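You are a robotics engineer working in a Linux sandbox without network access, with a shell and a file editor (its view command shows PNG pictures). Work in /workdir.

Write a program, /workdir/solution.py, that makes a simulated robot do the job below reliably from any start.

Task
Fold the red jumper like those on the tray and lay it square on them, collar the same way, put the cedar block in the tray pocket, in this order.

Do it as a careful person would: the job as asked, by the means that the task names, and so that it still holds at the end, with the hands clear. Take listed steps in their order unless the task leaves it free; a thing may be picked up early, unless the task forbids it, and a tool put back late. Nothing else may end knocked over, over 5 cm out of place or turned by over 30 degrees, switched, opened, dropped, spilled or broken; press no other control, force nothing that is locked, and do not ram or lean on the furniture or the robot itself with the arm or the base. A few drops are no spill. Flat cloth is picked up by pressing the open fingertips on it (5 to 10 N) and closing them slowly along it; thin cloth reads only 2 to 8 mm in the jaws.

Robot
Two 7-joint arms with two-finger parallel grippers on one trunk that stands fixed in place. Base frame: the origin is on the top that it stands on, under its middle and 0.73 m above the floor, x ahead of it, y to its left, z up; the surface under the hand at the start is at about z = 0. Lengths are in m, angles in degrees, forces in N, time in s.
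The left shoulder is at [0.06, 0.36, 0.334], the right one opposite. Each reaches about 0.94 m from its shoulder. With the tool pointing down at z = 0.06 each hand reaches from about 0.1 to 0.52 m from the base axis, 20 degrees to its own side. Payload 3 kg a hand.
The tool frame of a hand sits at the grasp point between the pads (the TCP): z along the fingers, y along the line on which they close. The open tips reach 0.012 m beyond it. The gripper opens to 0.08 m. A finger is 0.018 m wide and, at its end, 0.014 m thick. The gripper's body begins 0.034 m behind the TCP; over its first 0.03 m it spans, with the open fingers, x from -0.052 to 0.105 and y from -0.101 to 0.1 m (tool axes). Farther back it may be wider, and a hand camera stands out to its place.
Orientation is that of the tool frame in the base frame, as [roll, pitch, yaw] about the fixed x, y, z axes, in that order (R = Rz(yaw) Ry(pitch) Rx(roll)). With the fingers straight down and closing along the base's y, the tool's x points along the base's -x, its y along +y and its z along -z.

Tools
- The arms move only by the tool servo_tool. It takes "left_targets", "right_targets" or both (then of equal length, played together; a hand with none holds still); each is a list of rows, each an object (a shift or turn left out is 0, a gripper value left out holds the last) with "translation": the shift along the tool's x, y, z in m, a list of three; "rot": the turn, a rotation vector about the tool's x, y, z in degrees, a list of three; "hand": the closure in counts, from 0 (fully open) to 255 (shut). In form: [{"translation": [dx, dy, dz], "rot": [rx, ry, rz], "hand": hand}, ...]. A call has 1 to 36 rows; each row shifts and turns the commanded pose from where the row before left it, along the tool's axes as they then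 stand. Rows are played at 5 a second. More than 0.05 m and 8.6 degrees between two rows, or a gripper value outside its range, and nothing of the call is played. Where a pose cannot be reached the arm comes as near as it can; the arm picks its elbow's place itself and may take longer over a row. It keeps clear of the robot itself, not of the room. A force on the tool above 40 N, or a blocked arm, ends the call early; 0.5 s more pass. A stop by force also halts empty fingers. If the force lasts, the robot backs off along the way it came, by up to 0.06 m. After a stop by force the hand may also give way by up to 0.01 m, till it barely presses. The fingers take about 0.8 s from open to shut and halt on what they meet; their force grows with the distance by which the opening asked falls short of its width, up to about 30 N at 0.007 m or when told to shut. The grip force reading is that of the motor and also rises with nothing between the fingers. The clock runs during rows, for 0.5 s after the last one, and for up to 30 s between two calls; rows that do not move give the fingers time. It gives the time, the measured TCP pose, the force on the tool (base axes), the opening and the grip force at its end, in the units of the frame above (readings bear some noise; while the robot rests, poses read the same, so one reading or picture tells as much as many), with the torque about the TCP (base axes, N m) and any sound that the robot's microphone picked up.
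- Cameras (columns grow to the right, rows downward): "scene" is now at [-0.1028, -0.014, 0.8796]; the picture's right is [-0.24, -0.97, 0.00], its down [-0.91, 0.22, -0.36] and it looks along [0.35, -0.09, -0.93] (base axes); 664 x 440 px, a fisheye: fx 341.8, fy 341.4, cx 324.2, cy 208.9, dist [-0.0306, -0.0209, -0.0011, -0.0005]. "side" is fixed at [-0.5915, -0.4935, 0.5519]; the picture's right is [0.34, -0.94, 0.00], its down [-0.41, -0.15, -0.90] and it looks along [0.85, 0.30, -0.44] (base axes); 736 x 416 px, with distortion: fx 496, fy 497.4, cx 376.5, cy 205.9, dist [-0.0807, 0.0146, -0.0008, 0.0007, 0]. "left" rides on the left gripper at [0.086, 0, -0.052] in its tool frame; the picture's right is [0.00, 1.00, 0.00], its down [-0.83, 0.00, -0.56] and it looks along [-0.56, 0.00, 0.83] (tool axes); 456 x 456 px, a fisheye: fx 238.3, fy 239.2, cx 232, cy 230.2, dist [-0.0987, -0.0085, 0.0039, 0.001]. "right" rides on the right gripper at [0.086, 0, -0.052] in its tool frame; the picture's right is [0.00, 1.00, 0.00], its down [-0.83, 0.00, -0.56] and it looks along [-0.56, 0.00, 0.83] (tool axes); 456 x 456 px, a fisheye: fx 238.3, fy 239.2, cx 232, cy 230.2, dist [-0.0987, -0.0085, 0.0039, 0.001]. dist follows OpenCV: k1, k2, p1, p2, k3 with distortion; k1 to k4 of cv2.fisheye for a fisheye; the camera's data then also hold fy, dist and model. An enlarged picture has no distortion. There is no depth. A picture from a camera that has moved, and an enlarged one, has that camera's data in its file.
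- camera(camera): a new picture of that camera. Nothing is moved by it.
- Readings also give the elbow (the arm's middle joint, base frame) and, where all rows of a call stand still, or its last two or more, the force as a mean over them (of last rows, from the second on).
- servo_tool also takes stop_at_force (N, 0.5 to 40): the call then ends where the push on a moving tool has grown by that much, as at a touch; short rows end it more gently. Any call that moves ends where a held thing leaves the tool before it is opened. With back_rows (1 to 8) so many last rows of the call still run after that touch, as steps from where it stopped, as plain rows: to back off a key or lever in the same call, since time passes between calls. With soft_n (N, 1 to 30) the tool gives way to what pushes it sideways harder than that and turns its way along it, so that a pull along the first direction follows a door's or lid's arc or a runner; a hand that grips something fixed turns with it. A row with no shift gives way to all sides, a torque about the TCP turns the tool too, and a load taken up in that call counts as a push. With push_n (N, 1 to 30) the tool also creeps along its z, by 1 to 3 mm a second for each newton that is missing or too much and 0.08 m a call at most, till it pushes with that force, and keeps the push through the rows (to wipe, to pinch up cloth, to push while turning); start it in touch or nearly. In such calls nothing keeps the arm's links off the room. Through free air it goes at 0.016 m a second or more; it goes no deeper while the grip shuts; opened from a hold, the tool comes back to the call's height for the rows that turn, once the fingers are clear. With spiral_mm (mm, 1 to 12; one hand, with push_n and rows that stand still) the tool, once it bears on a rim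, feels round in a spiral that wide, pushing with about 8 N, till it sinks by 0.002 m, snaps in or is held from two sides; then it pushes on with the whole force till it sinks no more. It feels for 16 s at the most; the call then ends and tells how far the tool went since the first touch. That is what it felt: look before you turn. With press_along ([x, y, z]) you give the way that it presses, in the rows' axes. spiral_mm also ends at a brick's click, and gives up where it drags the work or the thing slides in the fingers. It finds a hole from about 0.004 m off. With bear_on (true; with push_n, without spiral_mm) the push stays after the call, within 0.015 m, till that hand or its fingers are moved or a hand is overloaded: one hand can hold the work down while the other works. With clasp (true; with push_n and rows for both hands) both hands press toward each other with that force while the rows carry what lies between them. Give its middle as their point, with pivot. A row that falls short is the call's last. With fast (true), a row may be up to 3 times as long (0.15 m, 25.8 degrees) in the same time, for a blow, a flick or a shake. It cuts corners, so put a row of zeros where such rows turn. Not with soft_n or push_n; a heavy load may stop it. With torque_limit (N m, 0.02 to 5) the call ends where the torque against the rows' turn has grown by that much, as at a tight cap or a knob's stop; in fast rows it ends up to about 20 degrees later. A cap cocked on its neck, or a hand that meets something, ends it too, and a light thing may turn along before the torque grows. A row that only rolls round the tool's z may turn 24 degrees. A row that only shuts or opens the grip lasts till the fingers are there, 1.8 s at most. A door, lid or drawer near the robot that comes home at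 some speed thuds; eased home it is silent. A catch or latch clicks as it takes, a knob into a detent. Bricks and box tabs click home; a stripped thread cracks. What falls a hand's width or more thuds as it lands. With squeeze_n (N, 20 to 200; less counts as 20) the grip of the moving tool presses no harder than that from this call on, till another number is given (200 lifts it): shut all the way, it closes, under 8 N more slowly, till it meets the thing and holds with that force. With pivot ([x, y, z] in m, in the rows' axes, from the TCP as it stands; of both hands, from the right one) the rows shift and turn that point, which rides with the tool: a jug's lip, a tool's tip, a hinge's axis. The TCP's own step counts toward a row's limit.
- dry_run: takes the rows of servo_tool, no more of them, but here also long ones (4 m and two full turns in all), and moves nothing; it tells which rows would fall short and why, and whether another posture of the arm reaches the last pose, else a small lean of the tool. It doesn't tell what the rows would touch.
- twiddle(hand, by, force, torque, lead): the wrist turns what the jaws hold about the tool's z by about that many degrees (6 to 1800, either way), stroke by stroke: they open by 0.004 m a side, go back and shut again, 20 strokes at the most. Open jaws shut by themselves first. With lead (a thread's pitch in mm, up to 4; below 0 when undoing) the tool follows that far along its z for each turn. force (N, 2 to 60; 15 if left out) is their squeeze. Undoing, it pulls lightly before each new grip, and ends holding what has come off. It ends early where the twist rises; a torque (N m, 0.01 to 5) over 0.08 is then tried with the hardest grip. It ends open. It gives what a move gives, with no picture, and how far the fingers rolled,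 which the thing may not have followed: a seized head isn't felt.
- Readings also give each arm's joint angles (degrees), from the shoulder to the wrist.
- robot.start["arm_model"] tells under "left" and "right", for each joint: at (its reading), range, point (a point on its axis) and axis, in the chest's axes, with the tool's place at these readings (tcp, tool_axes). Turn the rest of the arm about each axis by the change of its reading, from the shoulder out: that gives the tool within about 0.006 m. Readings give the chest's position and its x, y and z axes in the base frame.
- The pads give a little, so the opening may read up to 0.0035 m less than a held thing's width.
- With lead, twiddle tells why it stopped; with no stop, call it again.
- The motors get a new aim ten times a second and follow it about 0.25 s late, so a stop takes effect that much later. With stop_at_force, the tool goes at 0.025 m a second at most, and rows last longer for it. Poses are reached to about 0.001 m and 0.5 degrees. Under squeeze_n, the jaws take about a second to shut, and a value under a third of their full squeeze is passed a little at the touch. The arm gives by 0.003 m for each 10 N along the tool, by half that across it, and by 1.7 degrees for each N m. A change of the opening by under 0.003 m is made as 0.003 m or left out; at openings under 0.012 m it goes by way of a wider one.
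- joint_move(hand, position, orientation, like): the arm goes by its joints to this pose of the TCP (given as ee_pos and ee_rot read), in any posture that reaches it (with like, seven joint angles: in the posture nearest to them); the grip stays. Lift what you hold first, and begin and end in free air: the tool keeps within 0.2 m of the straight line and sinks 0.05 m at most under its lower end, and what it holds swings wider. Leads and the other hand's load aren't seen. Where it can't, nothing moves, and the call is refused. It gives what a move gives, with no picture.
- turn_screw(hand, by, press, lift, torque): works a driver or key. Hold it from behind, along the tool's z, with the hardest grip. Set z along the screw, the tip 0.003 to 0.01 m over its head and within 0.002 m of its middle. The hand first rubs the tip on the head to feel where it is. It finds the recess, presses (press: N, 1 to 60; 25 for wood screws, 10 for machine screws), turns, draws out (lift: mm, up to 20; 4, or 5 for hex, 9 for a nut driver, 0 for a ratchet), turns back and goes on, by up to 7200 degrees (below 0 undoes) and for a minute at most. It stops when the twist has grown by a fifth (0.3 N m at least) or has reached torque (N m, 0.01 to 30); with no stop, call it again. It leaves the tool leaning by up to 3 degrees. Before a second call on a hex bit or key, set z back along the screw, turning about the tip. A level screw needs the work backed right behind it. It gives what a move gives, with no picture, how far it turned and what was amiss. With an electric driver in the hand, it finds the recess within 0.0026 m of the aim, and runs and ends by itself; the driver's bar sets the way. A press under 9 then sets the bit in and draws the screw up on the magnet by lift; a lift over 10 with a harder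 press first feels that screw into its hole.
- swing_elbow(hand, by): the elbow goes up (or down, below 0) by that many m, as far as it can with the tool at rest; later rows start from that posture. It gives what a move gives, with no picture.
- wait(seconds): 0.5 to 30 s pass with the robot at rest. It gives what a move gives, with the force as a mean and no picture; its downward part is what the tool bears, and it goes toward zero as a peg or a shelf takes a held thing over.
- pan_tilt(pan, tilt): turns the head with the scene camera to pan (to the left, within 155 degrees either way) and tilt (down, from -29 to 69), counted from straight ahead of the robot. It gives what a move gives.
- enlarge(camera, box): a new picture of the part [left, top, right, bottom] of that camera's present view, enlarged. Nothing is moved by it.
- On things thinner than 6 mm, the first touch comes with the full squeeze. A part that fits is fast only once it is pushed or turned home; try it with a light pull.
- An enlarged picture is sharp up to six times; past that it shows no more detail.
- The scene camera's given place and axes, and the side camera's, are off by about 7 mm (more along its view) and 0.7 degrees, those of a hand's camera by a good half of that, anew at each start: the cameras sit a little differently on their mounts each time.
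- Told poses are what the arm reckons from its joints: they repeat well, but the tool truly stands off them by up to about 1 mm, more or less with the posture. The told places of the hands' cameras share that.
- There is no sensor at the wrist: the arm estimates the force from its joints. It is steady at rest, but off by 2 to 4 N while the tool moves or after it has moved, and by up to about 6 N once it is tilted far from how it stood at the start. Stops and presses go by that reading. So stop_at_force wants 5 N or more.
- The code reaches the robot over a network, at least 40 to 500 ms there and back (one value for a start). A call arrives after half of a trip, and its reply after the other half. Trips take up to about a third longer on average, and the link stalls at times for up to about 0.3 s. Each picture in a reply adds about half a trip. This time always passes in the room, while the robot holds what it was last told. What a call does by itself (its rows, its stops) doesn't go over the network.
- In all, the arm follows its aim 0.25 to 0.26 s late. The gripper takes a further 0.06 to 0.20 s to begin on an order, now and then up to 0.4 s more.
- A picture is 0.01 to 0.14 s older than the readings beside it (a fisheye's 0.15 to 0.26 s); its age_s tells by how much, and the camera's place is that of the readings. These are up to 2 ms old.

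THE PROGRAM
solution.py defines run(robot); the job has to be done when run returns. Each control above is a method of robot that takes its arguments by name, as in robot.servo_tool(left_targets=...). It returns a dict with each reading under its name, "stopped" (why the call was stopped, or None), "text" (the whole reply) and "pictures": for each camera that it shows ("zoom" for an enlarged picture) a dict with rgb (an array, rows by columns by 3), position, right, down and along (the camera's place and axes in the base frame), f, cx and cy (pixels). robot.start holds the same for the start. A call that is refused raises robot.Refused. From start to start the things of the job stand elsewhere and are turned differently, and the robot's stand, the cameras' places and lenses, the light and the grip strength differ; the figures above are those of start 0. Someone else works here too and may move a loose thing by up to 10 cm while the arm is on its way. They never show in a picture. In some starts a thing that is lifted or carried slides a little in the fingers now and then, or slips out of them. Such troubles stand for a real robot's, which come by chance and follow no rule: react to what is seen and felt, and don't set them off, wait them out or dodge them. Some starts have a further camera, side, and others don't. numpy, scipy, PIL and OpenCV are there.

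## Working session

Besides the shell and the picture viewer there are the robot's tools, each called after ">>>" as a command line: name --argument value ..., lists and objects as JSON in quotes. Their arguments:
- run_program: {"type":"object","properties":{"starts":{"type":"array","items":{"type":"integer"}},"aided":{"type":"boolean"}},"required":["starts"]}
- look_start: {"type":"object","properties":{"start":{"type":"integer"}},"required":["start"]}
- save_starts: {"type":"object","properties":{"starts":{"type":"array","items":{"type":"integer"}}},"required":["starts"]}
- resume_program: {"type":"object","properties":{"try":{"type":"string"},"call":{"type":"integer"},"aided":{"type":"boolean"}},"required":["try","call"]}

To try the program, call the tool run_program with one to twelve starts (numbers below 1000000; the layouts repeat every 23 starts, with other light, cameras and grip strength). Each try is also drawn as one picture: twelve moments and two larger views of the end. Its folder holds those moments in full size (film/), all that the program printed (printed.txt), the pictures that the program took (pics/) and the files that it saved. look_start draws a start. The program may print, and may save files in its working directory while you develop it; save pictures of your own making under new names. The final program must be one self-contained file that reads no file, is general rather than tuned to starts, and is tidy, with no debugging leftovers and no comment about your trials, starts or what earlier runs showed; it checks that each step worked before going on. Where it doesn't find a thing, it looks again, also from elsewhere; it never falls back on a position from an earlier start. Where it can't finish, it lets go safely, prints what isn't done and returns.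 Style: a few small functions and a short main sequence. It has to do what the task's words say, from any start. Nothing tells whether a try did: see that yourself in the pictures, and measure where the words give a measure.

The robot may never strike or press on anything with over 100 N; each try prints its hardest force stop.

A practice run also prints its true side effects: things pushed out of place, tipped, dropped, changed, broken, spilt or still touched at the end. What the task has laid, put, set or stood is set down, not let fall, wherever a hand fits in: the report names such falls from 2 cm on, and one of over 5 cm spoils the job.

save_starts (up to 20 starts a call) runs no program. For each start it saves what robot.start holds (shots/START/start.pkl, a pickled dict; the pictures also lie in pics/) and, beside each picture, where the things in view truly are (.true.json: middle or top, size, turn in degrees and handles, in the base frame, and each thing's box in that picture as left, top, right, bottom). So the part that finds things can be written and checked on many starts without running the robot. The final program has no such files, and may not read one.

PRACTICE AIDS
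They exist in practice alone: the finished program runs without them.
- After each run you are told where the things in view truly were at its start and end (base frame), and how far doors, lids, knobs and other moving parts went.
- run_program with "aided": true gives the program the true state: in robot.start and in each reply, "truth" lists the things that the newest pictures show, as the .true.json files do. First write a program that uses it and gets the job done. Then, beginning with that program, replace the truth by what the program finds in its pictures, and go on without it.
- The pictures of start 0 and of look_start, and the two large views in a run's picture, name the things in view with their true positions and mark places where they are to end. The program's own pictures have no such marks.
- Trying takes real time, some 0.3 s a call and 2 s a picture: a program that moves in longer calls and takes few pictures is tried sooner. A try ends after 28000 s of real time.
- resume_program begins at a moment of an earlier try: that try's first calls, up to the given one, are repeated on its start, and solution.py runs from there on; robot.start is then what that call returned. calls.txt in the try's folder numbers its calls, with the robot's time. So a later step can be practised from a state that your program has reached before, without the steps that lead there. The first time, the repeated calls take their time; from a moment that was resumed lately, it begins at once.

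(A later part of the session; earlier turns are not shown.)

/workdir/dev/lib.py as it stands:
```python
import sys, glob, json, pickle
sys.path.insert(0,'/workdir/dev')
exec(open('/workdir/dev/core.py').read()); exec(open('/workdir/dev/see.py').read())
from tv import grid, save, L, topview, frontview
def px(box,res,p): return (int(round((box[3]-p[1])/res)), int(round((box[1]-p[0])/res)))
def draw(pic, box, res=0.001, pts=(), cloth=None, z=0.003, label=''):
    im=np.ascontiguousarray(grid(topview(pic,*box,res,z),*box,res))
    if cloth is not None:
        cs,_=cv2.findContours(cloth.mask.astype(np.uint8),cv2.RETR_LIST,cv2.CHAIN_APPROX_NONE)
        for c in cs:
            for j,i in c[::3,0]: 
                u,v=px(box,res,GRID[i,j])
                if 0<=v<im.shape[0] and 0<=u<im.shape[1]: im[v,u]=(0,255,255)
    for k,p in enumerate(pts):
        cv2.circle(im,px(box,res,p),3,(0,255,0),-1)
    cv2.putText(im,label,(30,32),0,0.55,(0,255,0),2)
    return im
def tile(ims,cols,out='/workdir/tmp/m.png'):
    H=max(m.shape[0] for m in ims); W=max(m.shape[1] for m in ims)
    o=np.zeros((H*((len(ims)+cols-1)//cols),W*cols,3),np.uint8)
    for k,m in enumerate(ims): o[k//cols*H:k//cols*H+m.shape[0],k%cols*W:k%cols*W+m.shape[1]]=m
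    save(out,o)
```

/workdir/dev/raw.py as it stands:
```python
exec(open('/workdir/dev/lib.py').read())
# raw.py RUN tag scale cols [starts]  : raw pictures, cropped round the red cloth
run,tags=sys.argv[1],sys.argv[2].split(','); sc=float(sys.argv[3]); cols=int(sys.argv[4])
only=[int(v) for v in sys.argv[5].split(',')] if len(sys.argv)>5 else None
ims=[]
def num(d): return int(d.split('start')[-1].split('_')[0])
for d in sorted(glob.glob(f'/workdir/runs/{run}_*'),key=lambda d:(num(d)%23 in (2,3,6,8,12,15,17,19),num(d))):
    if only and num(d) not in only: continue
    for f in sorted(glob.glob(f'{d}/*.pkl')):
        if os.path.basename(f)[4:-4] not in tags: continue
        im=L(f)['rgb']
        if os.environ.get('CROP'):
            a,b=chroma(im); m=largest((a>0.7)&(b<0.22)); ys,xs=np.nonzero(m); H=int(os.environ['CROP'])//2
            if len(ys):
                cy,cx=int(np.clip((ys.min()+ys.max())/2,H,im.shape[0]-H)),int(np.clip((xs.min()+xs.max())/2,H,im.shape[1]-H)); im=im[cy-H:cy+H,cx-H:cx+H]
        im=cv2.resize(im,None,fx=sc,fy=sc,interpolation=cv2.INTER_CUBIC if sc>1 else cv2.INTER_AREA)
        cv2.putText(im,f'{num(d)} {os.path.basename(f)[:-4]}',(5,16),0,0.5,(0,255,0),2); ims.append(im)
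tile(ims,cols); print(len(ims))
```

View /workdir/tmp/m.png

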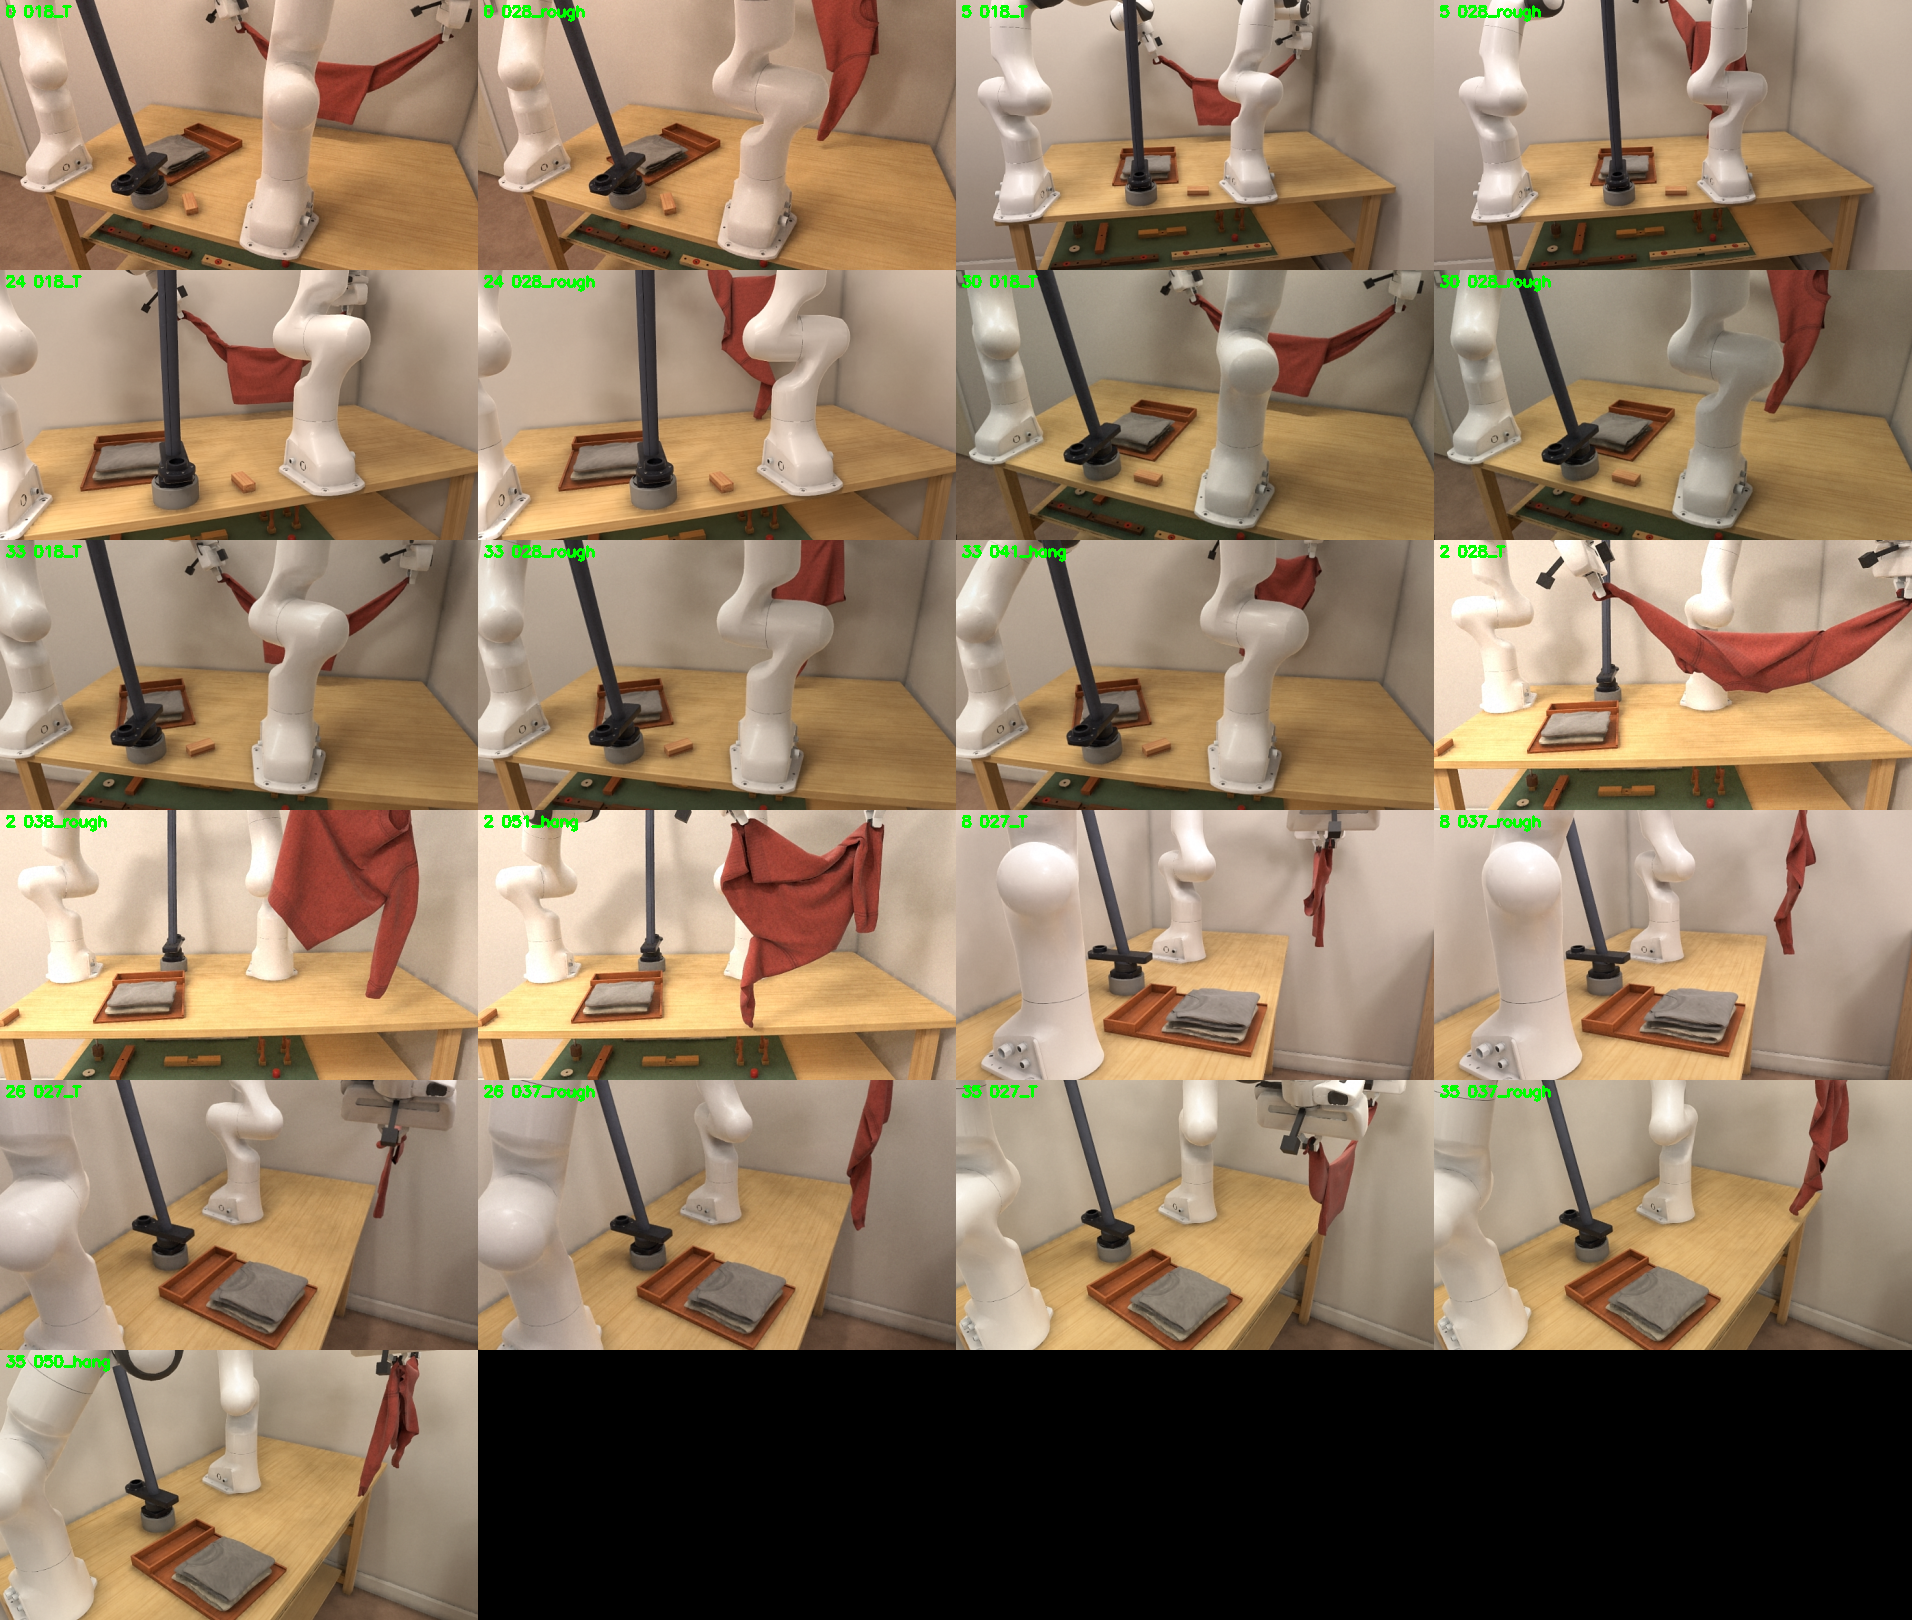

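```bash
cd /workdir; for s in 0 5 24 30 33 2 8 26 35 52; do echo "== $s"; grep -E "^    T|^    (near|far).* w 0.00[1-9]" runs/011_start$s/log.txt | awk '!seen[substr($0,1,28)]++' | sed -n 2,14p | cut -c1-170; done; python3 dev/raw.py 011 trail 0.9 5
```

```text
== 0
    near [0.203 0.785 0.014] [11.  0.  0.] F [1.2, -0.5, 6.4] w 0.0045 q [-74, 25, 1, 144, -5, 10, -57]
    near [0.455 0.191 0.77 ] [90. 12. -5.] F [-0.2, -1.1, -3.1] w 0.0043 q [-70, -24, 54, 59, 33, 120, 94]
    T [[0.424, 0.212, 0.028], [0.45, 0.206, 0.763], [0.504, 0.21, 0.519], [0.451, 0.136, 0.234]] [0.502, 0.196, 0.363] 0.09 0.779
    near [0.46  0.621 0.42 ] [90.  0.  0.] F [-1.3, -1.1, -1.4] w 0.0043 q [-75, -20, 37, 122, 12, 74, 47]
    T [[0.398, 0.247, 0.004], [0.453, 0.636, 0.416], [0.494, 0.617, 0.165], [0.468, 0.39, 0.004]] [0.507, 0.548, 0.024] 0.26 0.43
    far [0.417 0.239 0.016] [94.  0.  0.] F [0.5, 1.0, 6.3] w 0.0065 q [59, 52, 1, 88, -1, 40, -35]
    near [0.52 0.73 0.4 ] [90.  0.  0.] F [-0.1, -0.4, -1.3] w 0.0043 q [-74, 6, 37, 102, -4, 73, 54]
    far [0.52  0.078 0.396] [90.  0. 25.] F [0.5, -0.4, -1.6] w 0.0065 q [32, 5, 8, 108, 23, 53, -62]
    T [[0.519, 0.096, 0.389], [0.513, 0.745, 0.395], [0.539, 0.546, 0.199], [0.535, 0.226, 0.235]] [0.538, 0.381, 0.163] 0.23 0.41
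    near [0.249 0.72  0.036] [90.  0.  0.] F [-1.5, 0.0, -1.0] w 0.0043 q [-84, 19, 16, 152, -28, 11, 48]
    far [0.25  0.102 0.13 ] [90.  0. 20.] F [1.8, -0.2, -1.4] w 0.0063 q [52, 11, 20, 146, 40, 4, -59]
    T [[0.249, 0.119, 0.121], [0.238, 0.743, 0.003], [0.413, 0.542, 0.004], [0.383, 0.217, 0.01]] [0.446, 0.376, 0.007] 0.59 0.143
    near [0.433 0.289 0.016] [-2.  0.  0.] F [-1.5, -2.3, 4.7] w 0.0037 q [10, 20, 0, 156, 0, 3, 8]
== 5
    near [0.2   0.737 0.013] [8. 0. 0.] F [0.4, -1.3, 3.2] w 0.0038 q [-69, 22, 0, 153, 0, 4, -62]
    near [0.464 0.202 0.769] [90. 12. -5.] F [-0.5, -0.2, -1.6] w 0.0038 q [-64, -19, 56, 59, 25, 118, 97]
    T [[0.478, 0.187, 0.024], [0.463, 0.218, 0.765], [0.519, 0.17, 0.518], [0.436, 0.143, 0.23]] [0.508, 0.148, 0.359] 0.09 0.781
    near [0.46  0.627 0.421] [90.  0.  0.] F [0.2, 1.0, -0.6] w 0.0038 q [-68, -17, 31, 121, 9, 74, 49]
    T [[0.464, 0.281, 0.004], [0.459, 0.644, 0.419], [0.504, 0.618, 0.169], [0.475, 0.405, 0.004]] [0.517, 0.562, 0.023] 0.26 0.434
    far [0.438 0.263 0.016] [105.   0.   0.] F [2.4, 0.8, 5.6] w 0.0078 q [57, 57, 2, 79, -2, 44, -46]
    near [0.521 0.73  0.4  ] [90.  0.  0.] F [-1.7, 0.5, 0.2] w 0.0038 q [-67, 6, 30, 102, -3, 73, 53]
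    far [0.521 0.083 0.397] [90.  0. 25.] F [-0.1, -0.5, -1.1] w 0.0076 q [33, 6, 7, 107, 22, 54, -62]
    T [[0.528, 0.104, 0.38], [0.519, 0.747, 0.398], [0.548, 0.542, 0.206], [0.543, 0.229, 0.266]] [0.551, 0.376, 0.177] 0.23 0.413
    near [0.249 0.72  0.035] [90.  0.  0.] F [0.6, 0.0, 1.3] w 0.0038 q [-77, 19, 10, 152, -20, 10, 43]
    far [0.249 0.101 0.13 ] [90.  0. 20.] F [-0.6, 0.4, 0.6] w 0.0076 q [52, 11, 19, 147, 39, 5, -58]
    T [[0.256, 0.121, 0.112], [0.249, 0.746, 0.002], [0.405, 0.534, 0.009], [0.352, 0.217, 0.025]] [0.431, 0.367, 0.006] 0.54 0.144
    near [0.44  0.295 0.015] [-2.  0.  0.] F [0.8, -0.8, 5.7] w 0.0055 q [10, 21, 0, 156, -1, 3, 9]
== 24
    near [0.258 0.744 0.013] [-23.   0.   0.] F [-0.9, 0.9, 6.6] w 0.0041 q [-62, 24, -1, 147, 0, 8, -85]
    near [0.456 0.169 0.77 ] [90. 12. -6.] F [-2.0, -0.3, 0.9] w 0.0038 q [-64, -21, 57, 59, 28, 117, 99]
    T [[0.432, 0.164, 0.023], [0.458, 0.18, 0.759], [0.506, 0.178, 0.516], [0.455, 0.108, 0.229]] [0.511, 0.17, 0.36] 0.09 0.78
    near [0.46  0.599 0.419] [90.  0.  0.] F [-0.9, 1.0, -0.3] w 0.0038 q [-65, -20, 30, 124, 11, 74, 50]
    T [[0.454, 0.191, 0.003], [0.459, 0.611, 0.409], [0.492, 0.587, 0.163], [0.476, 0.365, 0.003]] [0.509, 0.526, 0.021] 0.28 0.429
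    far [0.429 0.192 0.014] [101.   0.   0.] F [-1.8, 0.4, 4.7] w 0.0049 q [54, 47, 2, 98, -2, 34, -44]
    near [0.521 0.73  0.4  ] [90.  0.  0.] F [-1.0, 0.9, 1.0] w 0.0038 q [-66, 6, 28, 102, -3, 73, 53]
    far [0.521 0.081 0.398] [90.  0. 25.] F [-2.3, 0.2, -2.6] w 0.0047 q [32, 5, 8, 108, 23, 53, -62]
    T [[0.523, 0.083, 0.382], [0.52, 0.742, 0.391], [0.545, 0.548, 0.197], [0.546, 0.235, 0.234]] [0.552, 0.386, 0.153] 0.24 0.412
    near [0.249 0.722 0.035] [90.  0.  0.] F [-0.1, 0.0, 1.0] w 0.0038 q [-76, 19, 10, 152, -20, 10, 42]
    far [0.249 0.101 0.13 ] [90.  0. 20.] F [-0.3, 3.4, 0.9] w 0.0047 q [52, 11, 20, 147, 38, 5, -56]
    T [[0.252, 0.102, 0.114], [0.248, 0.739, 0.002], [0.42, 0.546, 0.005], [0.387, 0.224, 0.015]] [0.456, 0.381, 0.006] 0.58 0.144
    near [0.471 0.299 0.015] [-0.  0.  0.] F [0.2, -1.4, 6.0] w 0.004 q [8, 23, 1, 150, 2, 7, 6]
== 30
    near [0.191 0.762 0.014] [15.  0.  0.] F [-0.6, -0.8, 6.1] w 0.0043 q [-71, 24, 0, 149, 0, 7, -57]
    near [0.459 0.184 0.77 ] [90. 12. -5.] F [0.8, -1.1, -2.3] w 0.0041 q [-64, -21, 56, 59, 28, 118, 98]
    T [[0.418, 0.218, 0.027], [0.461, 0.206, 0.767], [0.507, 0.194, 0.522], [0.44, 0.127, 0.234]] [0.506, 0.157, 0.363] 0.1 0.781
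    near [0.46  0.609 0.419] [90.  0.  0.] F [1.0, 0.2, 0.0] w 0.0041 q [-69, -19, 32, 123, 11, 74, 49]
    T [[0.392, 0.25, 0.005], [0.461, 0.631, 0.417], [0.493, 0.611, 0.167], [0.46, 0.387, 0.001]] [0.5, 0.544, 0.022] 0.25 0.43
    far [0.422 0.245 0.015] [93.  0.  0.] F [-1.5, 2.0, 6.0] w 0.0062 q [59, 53, 0, 86, 0, 40, -34]
    near [0.52 0.73 0.4 ] [90.  0.  0.] F [-0.7, 0.7, -2.3] w 0.0041 q [-69, 6, 31, 102, -3, 73, 54]
    far [0.52  0.081 0.398] [90.  0. 25.] F [-1.2, -2.2, -1.2] w 0.0062 q [34, 5, 6, 108, 23, 53, -62]
    T [[0.513, 0.097, 0.386], [0.521, 0.752, 0.398], [0.543, 0.552, 0.201], [0.539, 0.231, 0.228]] [0.546, 0.388, 0.16] 0.23 0.411
    near [0.25  0.72  0.035] [90.  0.  0.] F [-0.2, 0.8, 0.1] w 0.0041 q [-78, 19, 11, 152, -21, 10, 43]
    far [0.25  0.099 0.13 ] [90.  0. 20.] F [0.5, 0.9, 1.8] w 0.0062 q [53, 11, 18, 147, 38, 5, -57]
    T [[0.243, 0.114, 0.116], [0.249, 0.747, 0.004], [0.414, 0.545, 0.007], [0.39, 0.223, 0.015]] [0.447, 0.383, 0.006] 0.56 0.143
    near [0.433 0.292 0.016] [-4.  0.  0.] F [-0.6, -1.4, 5.8] w 0.0041 q [11, 20, 0, 157, 0, 3, 7]
== 33
    near [0.217 0.639 0.013] [-20.   0.   0.] F [-0.6, 1.5, 5.0] w 0.0053 q [-54, 19, 4, 163, 40, -2, -111]
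    near [0.458 0.172 0.77 ] [90. 12. -6.] F [-0.8, -1.1, 1.0] w 0.005 q [-33, -11, 45, 61, 12, 113, 108]
    T [[0.432, 0.207, 0.014], [0.459, 0.18, 0.76], [0.509, 0.166, 0.507], [0.429, 0.116, 0.223]] [0.508, 0.13, 0.352] 0.09 0.78
    near [0.457 0.6   0.42 ] [90.  0.  0.] F [-2.9, 0.0, 3.5] w 0.005 q [-42, -18, 9, 124, 3, 73, 56]
    T [[0.42, 0.267, 0.004], [0.456, 0.609, 0.41], [0.485, 0.597, 0.154], [0.453, 0.377, 0.027]] [0.5, 0.53, 0.013] 0.23 0.429
    far [0.435 0.244 0.016] [95.  0.  0.] F [-0.9, 0.1, 6.0] w 0.0073 q [57, 54, 2, 84, -2, 42, -36]
    near [0.519 0.73  0.4  ] [90.  0.  0.] F [-1.4, 1.6, -1.1] w 0.005 q [-43, 5, 5, 102, 0, 73, 52]
    far [0.522 0.081 0.398] [90.  0. 25.] F [-0.7, -1.2, 0.1] w 0.0071 q [30, 6, 9, 107, 23, 54, -62]
    T [[0.519, 0.108, 0.399], [0.518, 0.739, 0.39], [0.545, 0.542, 0.19], [0.539, 0.224, 0.226]] [0.541, 0.378, 0.15] 0.24 0.41
    near [0.25  0.72  0.035] [90.  0.  0.] F [-1.1, 0.0, 1.5] w 0.005 q [-61, 18, -1, 153, 2, 9, 26]
    far [0.25  0.102 0.13 ] [90.  0. 20.] F [0.1, -0.2, -0.2] w 0.0071 q [51, 11, 20, 147, 36, 5, -55]
    T [[0.248, 0.129, 0.129], [0.241, 0.739, 0.003], [0.43, 0.539, 0.005], [0.399, 0.215, 0.01]] [0.463, 0.374, 0.006] 0.6 0.142
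    near [0.456 0.279 0.016] [-4.  0.  0.] F [-0.8, -0.4, 5.8] w 0.004 q [11, 22, 0, 152, 0, 6, 7]
== 2
    near [0.196 0.772 0.014] [-12.   0.   0.] F [-0.5, 0.0, 5.6] w 0.0039 q [-76, 24, 2, 147, -7, 9, -79]
    near [0.384 0.173 0.77 ] [90.  5. -3.] F [0.0, 1.8, -2.0] w 0.0037 q [-83, -38, 42, 57, 51, 140, 86]
    T [[0.376, 0.228, 0.013], [0.383, 0.155, 0.764], [0.4, 0.259, 0.513], [0.435, 0.149, 0.227]] [0.394, 0.243, 0.354] 0.08 0.778
    near [0.385 0.6   0.421] [90.  0.  0.] F [0.4, -1.9, 1.2] w 0.0037 q [-94, -43, 44, 132, 29, 83, 28]
    T [[0.363, 0.281, 0.002], [0.383, 0.583, 0.415], [0.376, 0.657, 0.158], [0.407, 0.418, 0.001]] [0.37, 0.58, 0.011] 0.27 0.43
    far [0.356 0.252 0.014] [90.  0.  0.] F [1.0, 0.2, 6.6] w 0.0062 q [62, 49, 2, 94, -2, 37, -25]
    near [0.52  0.731 0.4  ] [90.  0.  0.] F [-1.5, -1.5, -0.5] w 0.0037 q [-105, 16, 73, 101, -16, 75, 62]
    far [0.519 0.082 0.398] [90.  0. 25.] F [-0.9, -0.1, -0.7] w 0.006 q [34, 5, 6, 108, 22, 53, -61]
    T [[0.523, 0.113, 0.395], [0.519, 0.714, 0.393], [0.526, 0.56, 0.214], [0.518, 0.241, 0.259]] [0.522, 0.393, 0.182] 0.24 0.414
    near [0.224 0.722 0.036] [90.  0.  0.] F [-0.3, 0.8, 1.2] w 0.0037 q [-107, 22, 31, 151, -50, 15, 61]
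    far [0.225 0.101 0.131] [90.  0. 20.] F [0.0, 1.4, -1.0] w 0.006 q [52, 10, 23, 148, 38, 3, -54]
    T [[0.231, 0.132, 0.128], [0.178, 0.738, 0.025], [0.352, 0.547, 0.001], [0.306, 0.247, 0.016]] [0.366, 0.397, 0.002] 0.45 0.147
    near [0.354 0.37  0.015] [ 7. -8. -1.] F [-0.4, -1.7, 5.8] w 0.0023 q [-26, 16, 14, 165, -32, 9, 28]
== 8
    near [0.177 0.661 0.013] [-9.  0.  0.] F [-0.4, -0.4, 4.5] w 0.0038 q [-60, 19, 3, 162, 50, -1, -117]
    near [0.327 0.171 0.769] [90.  0.  0.] F [-0.8, -1.1, 0.1] w 0.0038 q [-59, -31, 41, 60, 33, 140, 94]
    T [[0.341, 0.13, 0.017], [0.324, 0.158, 0.763], [0.355, 0.238, 0.508], [0.306, 0.151, 0.221]] [0.379, 0.191, 0.352] 0.08 0.778
    near [0.327 0.6   0.421] [90.  0.  0.] F [0.5, -2.1, -0.1] w 0.0038 q [-60, -38, 14, 140, 9, 77, 40]
    T [[0.376, 0.215, 0.004], [0.325, 0.587, 0.415], [0.388, 0.6, 0.163], [0.297, 0.421, 0.001]] [0.382, 0.497, 0.04] 0.28 0.43
    far [0.362 0.234 0.014] [76.  0.  0.] F [-2.1, -0.8, 7.1] w 0.0045 q [63, 48, 0, 97, 0, 35, -12]
    near [0.52  0.711 0.4  ] [90.  0.  0.] F [-0.9, -1.3, -0.9] w 0.0038 q [-56, 3, 19, 105, -1, 72, 54]
    far [0.519 0.061 0.398] [90.  0. 25.] F [1.1, 0.6, 0.6] w 0.0042 q [35, 3, 4, 111, 24, 53, -64]
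    T [[0.52, 0.051, 0.383], [0.518, 0.698, 0.395], [0.554, 0.506, 0.269], [0.498, 0.234, 0.203]] [0.495, 0.355, 0.251] 0.24 0.412
    near [0.166 0.7   0.035] [90.  0.  0.] F [0.1, -1.2, 0.1] w 0.0038 q [-74, 14, 1, 162, -2, 4, 19]
    far [0.198 0.08  0.131] [90.  0. 20.] F [1.4, -0.4, 0.2] w 0.0042 q [54, 7, 24, 153, 46, 2, -58]
    T [[0.2, 0.069, 0.117], [0.129, 0.754, 0.011], [0.261, 0.502, 0.026], [0.291, 0.233, 0.001]] [0.225, 0.356, 0.006] 0.56 0.146
    near [0.385 0.291 0.015] [-5.  0.  0.] F [-2.0, -1.6, 11.6] w 0.0038 q [-4, 20, 3, 160, -51, 1, 46]
== 26
    near [0.214 0.759 0.012] [-16.   0.   0.] F [0.0, -1.1, 5.4] w 0.0027 q [-70, 24, 1, 148, -2, 8, -83]
    near [0.37  0.168 0.767] [90.  3. -2.] F [0.4, 1.9, -2.6] w 0.0027 q [-80, -37, 42, 57, 48, 141, 87]
    T [[0.356, 0.224, 0.004], [0.37, 0.16, 0.76], [0.428, 0.224, 0.502], [0.329, 0.137, 0.217]] [0.418, 0.186, 0.343] 0.08 0.776
    near [0.373 0.6   0.421] [90.  0.  0.] F [-0.3, -0.2, -1.5] w 0.0027 q [-87, -41, 39, 134, 25, 80, 30]
    T [[0.348, 0.294, 0.007], [0.373, 0.592, 0.414], [0.421, 0.614, 0.153], [0.334, 0.367, 0.016]] [0.42, 0.5, 0.041] 0.26 0.431
    far [0.379 0.259 0.017] [83.  0.  0.] F [0.8, 0.9, 5.0] w 0.0075 q [64, 52, -1, 88, 1, 40, -21]
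    near [0.521 0.73  0.4  ] [90.  0.  0.] F [-0.3, -0.1, -0.4] w 0.0027 q [-93, 10, 58, 102, -9, 73, 57]
    far [0.52  0.079 0.397] [90.  0. 25.] F [0.8, 0.6, -1.6] w 0.0071 q [36, 5, 4, 108, 24, 53, -62]
    T [[0.506, 0.114, 0.391], [0.52, 0.722, 0.393], [0.543, 0.52, 0.258], [0.507, 0.219, 0.357]] [0.539, 0.35, 0.271] 0.24 0.41
    near [0.21  0.721 0.036] [90.  0.  0.] F [0.6, -0.5, 1.4] w 0.0027 q [-99, 20, 23, 153, -40, 12, 52]
    far [0.213 0.1   0.13 ] [90.  0. 20.] F [0.0, 0.0, 0.3] w 0.0071 q [59, 9, 17, 149, 42, 3, -56]
    T [[0.199, 0.133, 0.122], [0.186, 0.767, 0.01], [0.33, 0.536, 0.005], [0.303, 0.218, 0.003]] [0.363, 0.375, 0.006] 0.58 0.14
    near [0.383 0.278 0.015] [-1.  0.  0.] F [-0.1, 0.8, 5.3] w 0.0037 q [1, 19, 2, 160, -50, 1, 51]
== 35
    near [0.123 0.614 0.015] [ 23. -20.  -8.] F [-1.7, -1.6, 7.4] w 0.0027 q [-31, 17, -36, 167, -17, 16, -26]
    near [0.391 0.171 0.768] [90.  5. -3.] F [0.0, 0.2, -1.9] w 0.0025 q [-40, -18, 44, 61, 19, 125, 106]
    T [[0.367, 0.095, 0.021], [0.392, 0.167, 0.757], [0.431, 0.164, 0.505], [0.354, 0.211, 0.222]] [0.371, 0.131, 0.355] 0.1 0.78
    near [0.388 0.6   0.419] [90.  0.  0.] F [-1.3, -1.1, -0.7] w 0.0025 q [-44, -28, 7, 134, 3, 74, 51]
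    T [[0.41, 0.177, 0.012], [0.389, 0.596, 0.408], [0.382, 0.566, 0.16], [0.39, 0.436, 0.001]] [0.364, 0.582, 0.008] 0.31 0.431
    far [0.403 0.194 0.014] [100.   0.   0.] F [0.0, -0.6, 5.9] w 0.0043 q [58, 46, 0, 101, 0, 33, -42]
    near [0.521 0.73  0.4  ] [90.  0.  0.] F [-1.1, -1.6, -0.3] w 0.0025 q [-43, 5, 4, 102, -1, 72, 52]
    far [0.519 0.081 0.398] [90.  0. 25.] F [-1.9, -0.1, 0.7] w 0.0043 q [38, 5, 2, 108, 23, 53, -62]
    T [[0.521, 0.064, 0.391], [0.521, 0.727, 0.389], [0.491, 0.539, 0.249], [0.504, 0.26, 0.202]] [0.5, 0.42, 0.149] 0.2 0.412
    near [0.229 0.719 0.035] [90.  0.  0.] F [0.5, -0.7, 0.0] w 0.0025 q [-61, 17, -3, 154, 6, 8, 21]
    far [0.23  0.101 0.13 ] [90.  0. 20.] F [0.0, 0.4, 1.6] w 0.0043 q [59, 10, 16, 148, 43, 4, -58]
    T [[0.232, 0.084, 0.125], [0.241, 0.782, 0.019], [0.331, 0.538, 0.001], [0.367, 0.263, 0.001]] [0.405, 0.415, 0.002] 0.54 0.143
    near [0.458 0.336 0.016] [-1.  0.  0.] F [0.1, 0.3, 5.3] w 0.0031 q [4, 22, 0, 153, 0, 5, 2]
== 52
    near [0.209 0.77  0.014] [-15.   0.   0.] F [-0.6, -1.9, 5.8] w 0.0042 q [-74, 25, 3, 146, -8, 9, -80]
    near [0.379 0.172 0.769] [90.  4. -2.] F [-2.1, -0.7, -2.7] w 0.004 q [-84, -38, 42, 55, 51, 142, 86]
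    T [[0.372, 0.247, 0.019], [0.376, 0.16, 0.763], [0.434, 0.226, 0.514], [0.339, 0.136, 0.229]] [0.424, 0.194, 0.354] 0.08 0.78
    near [0.377 0.599 0.419] [90.  0.  0.] F [-0.7, -2.4, -1.1] w 0.004 q [-93, -43, 43, 133, 28, 82, 27]
    T [[0.349, 0.214, 0.004], [0.375, 0.587, 0.412], [0.421, 0.622, 0.159], [0.323, 0.396, 0.018]] [0.401, 0.534, 0.04] 0.25 0.43
    far [0.361 0.219 0.012] [79.  0.  0.] F [-0.4, -1.5, 1.8] w 0.0032 q [61, 46, 1, 101, -2, 34, -15]
10
```

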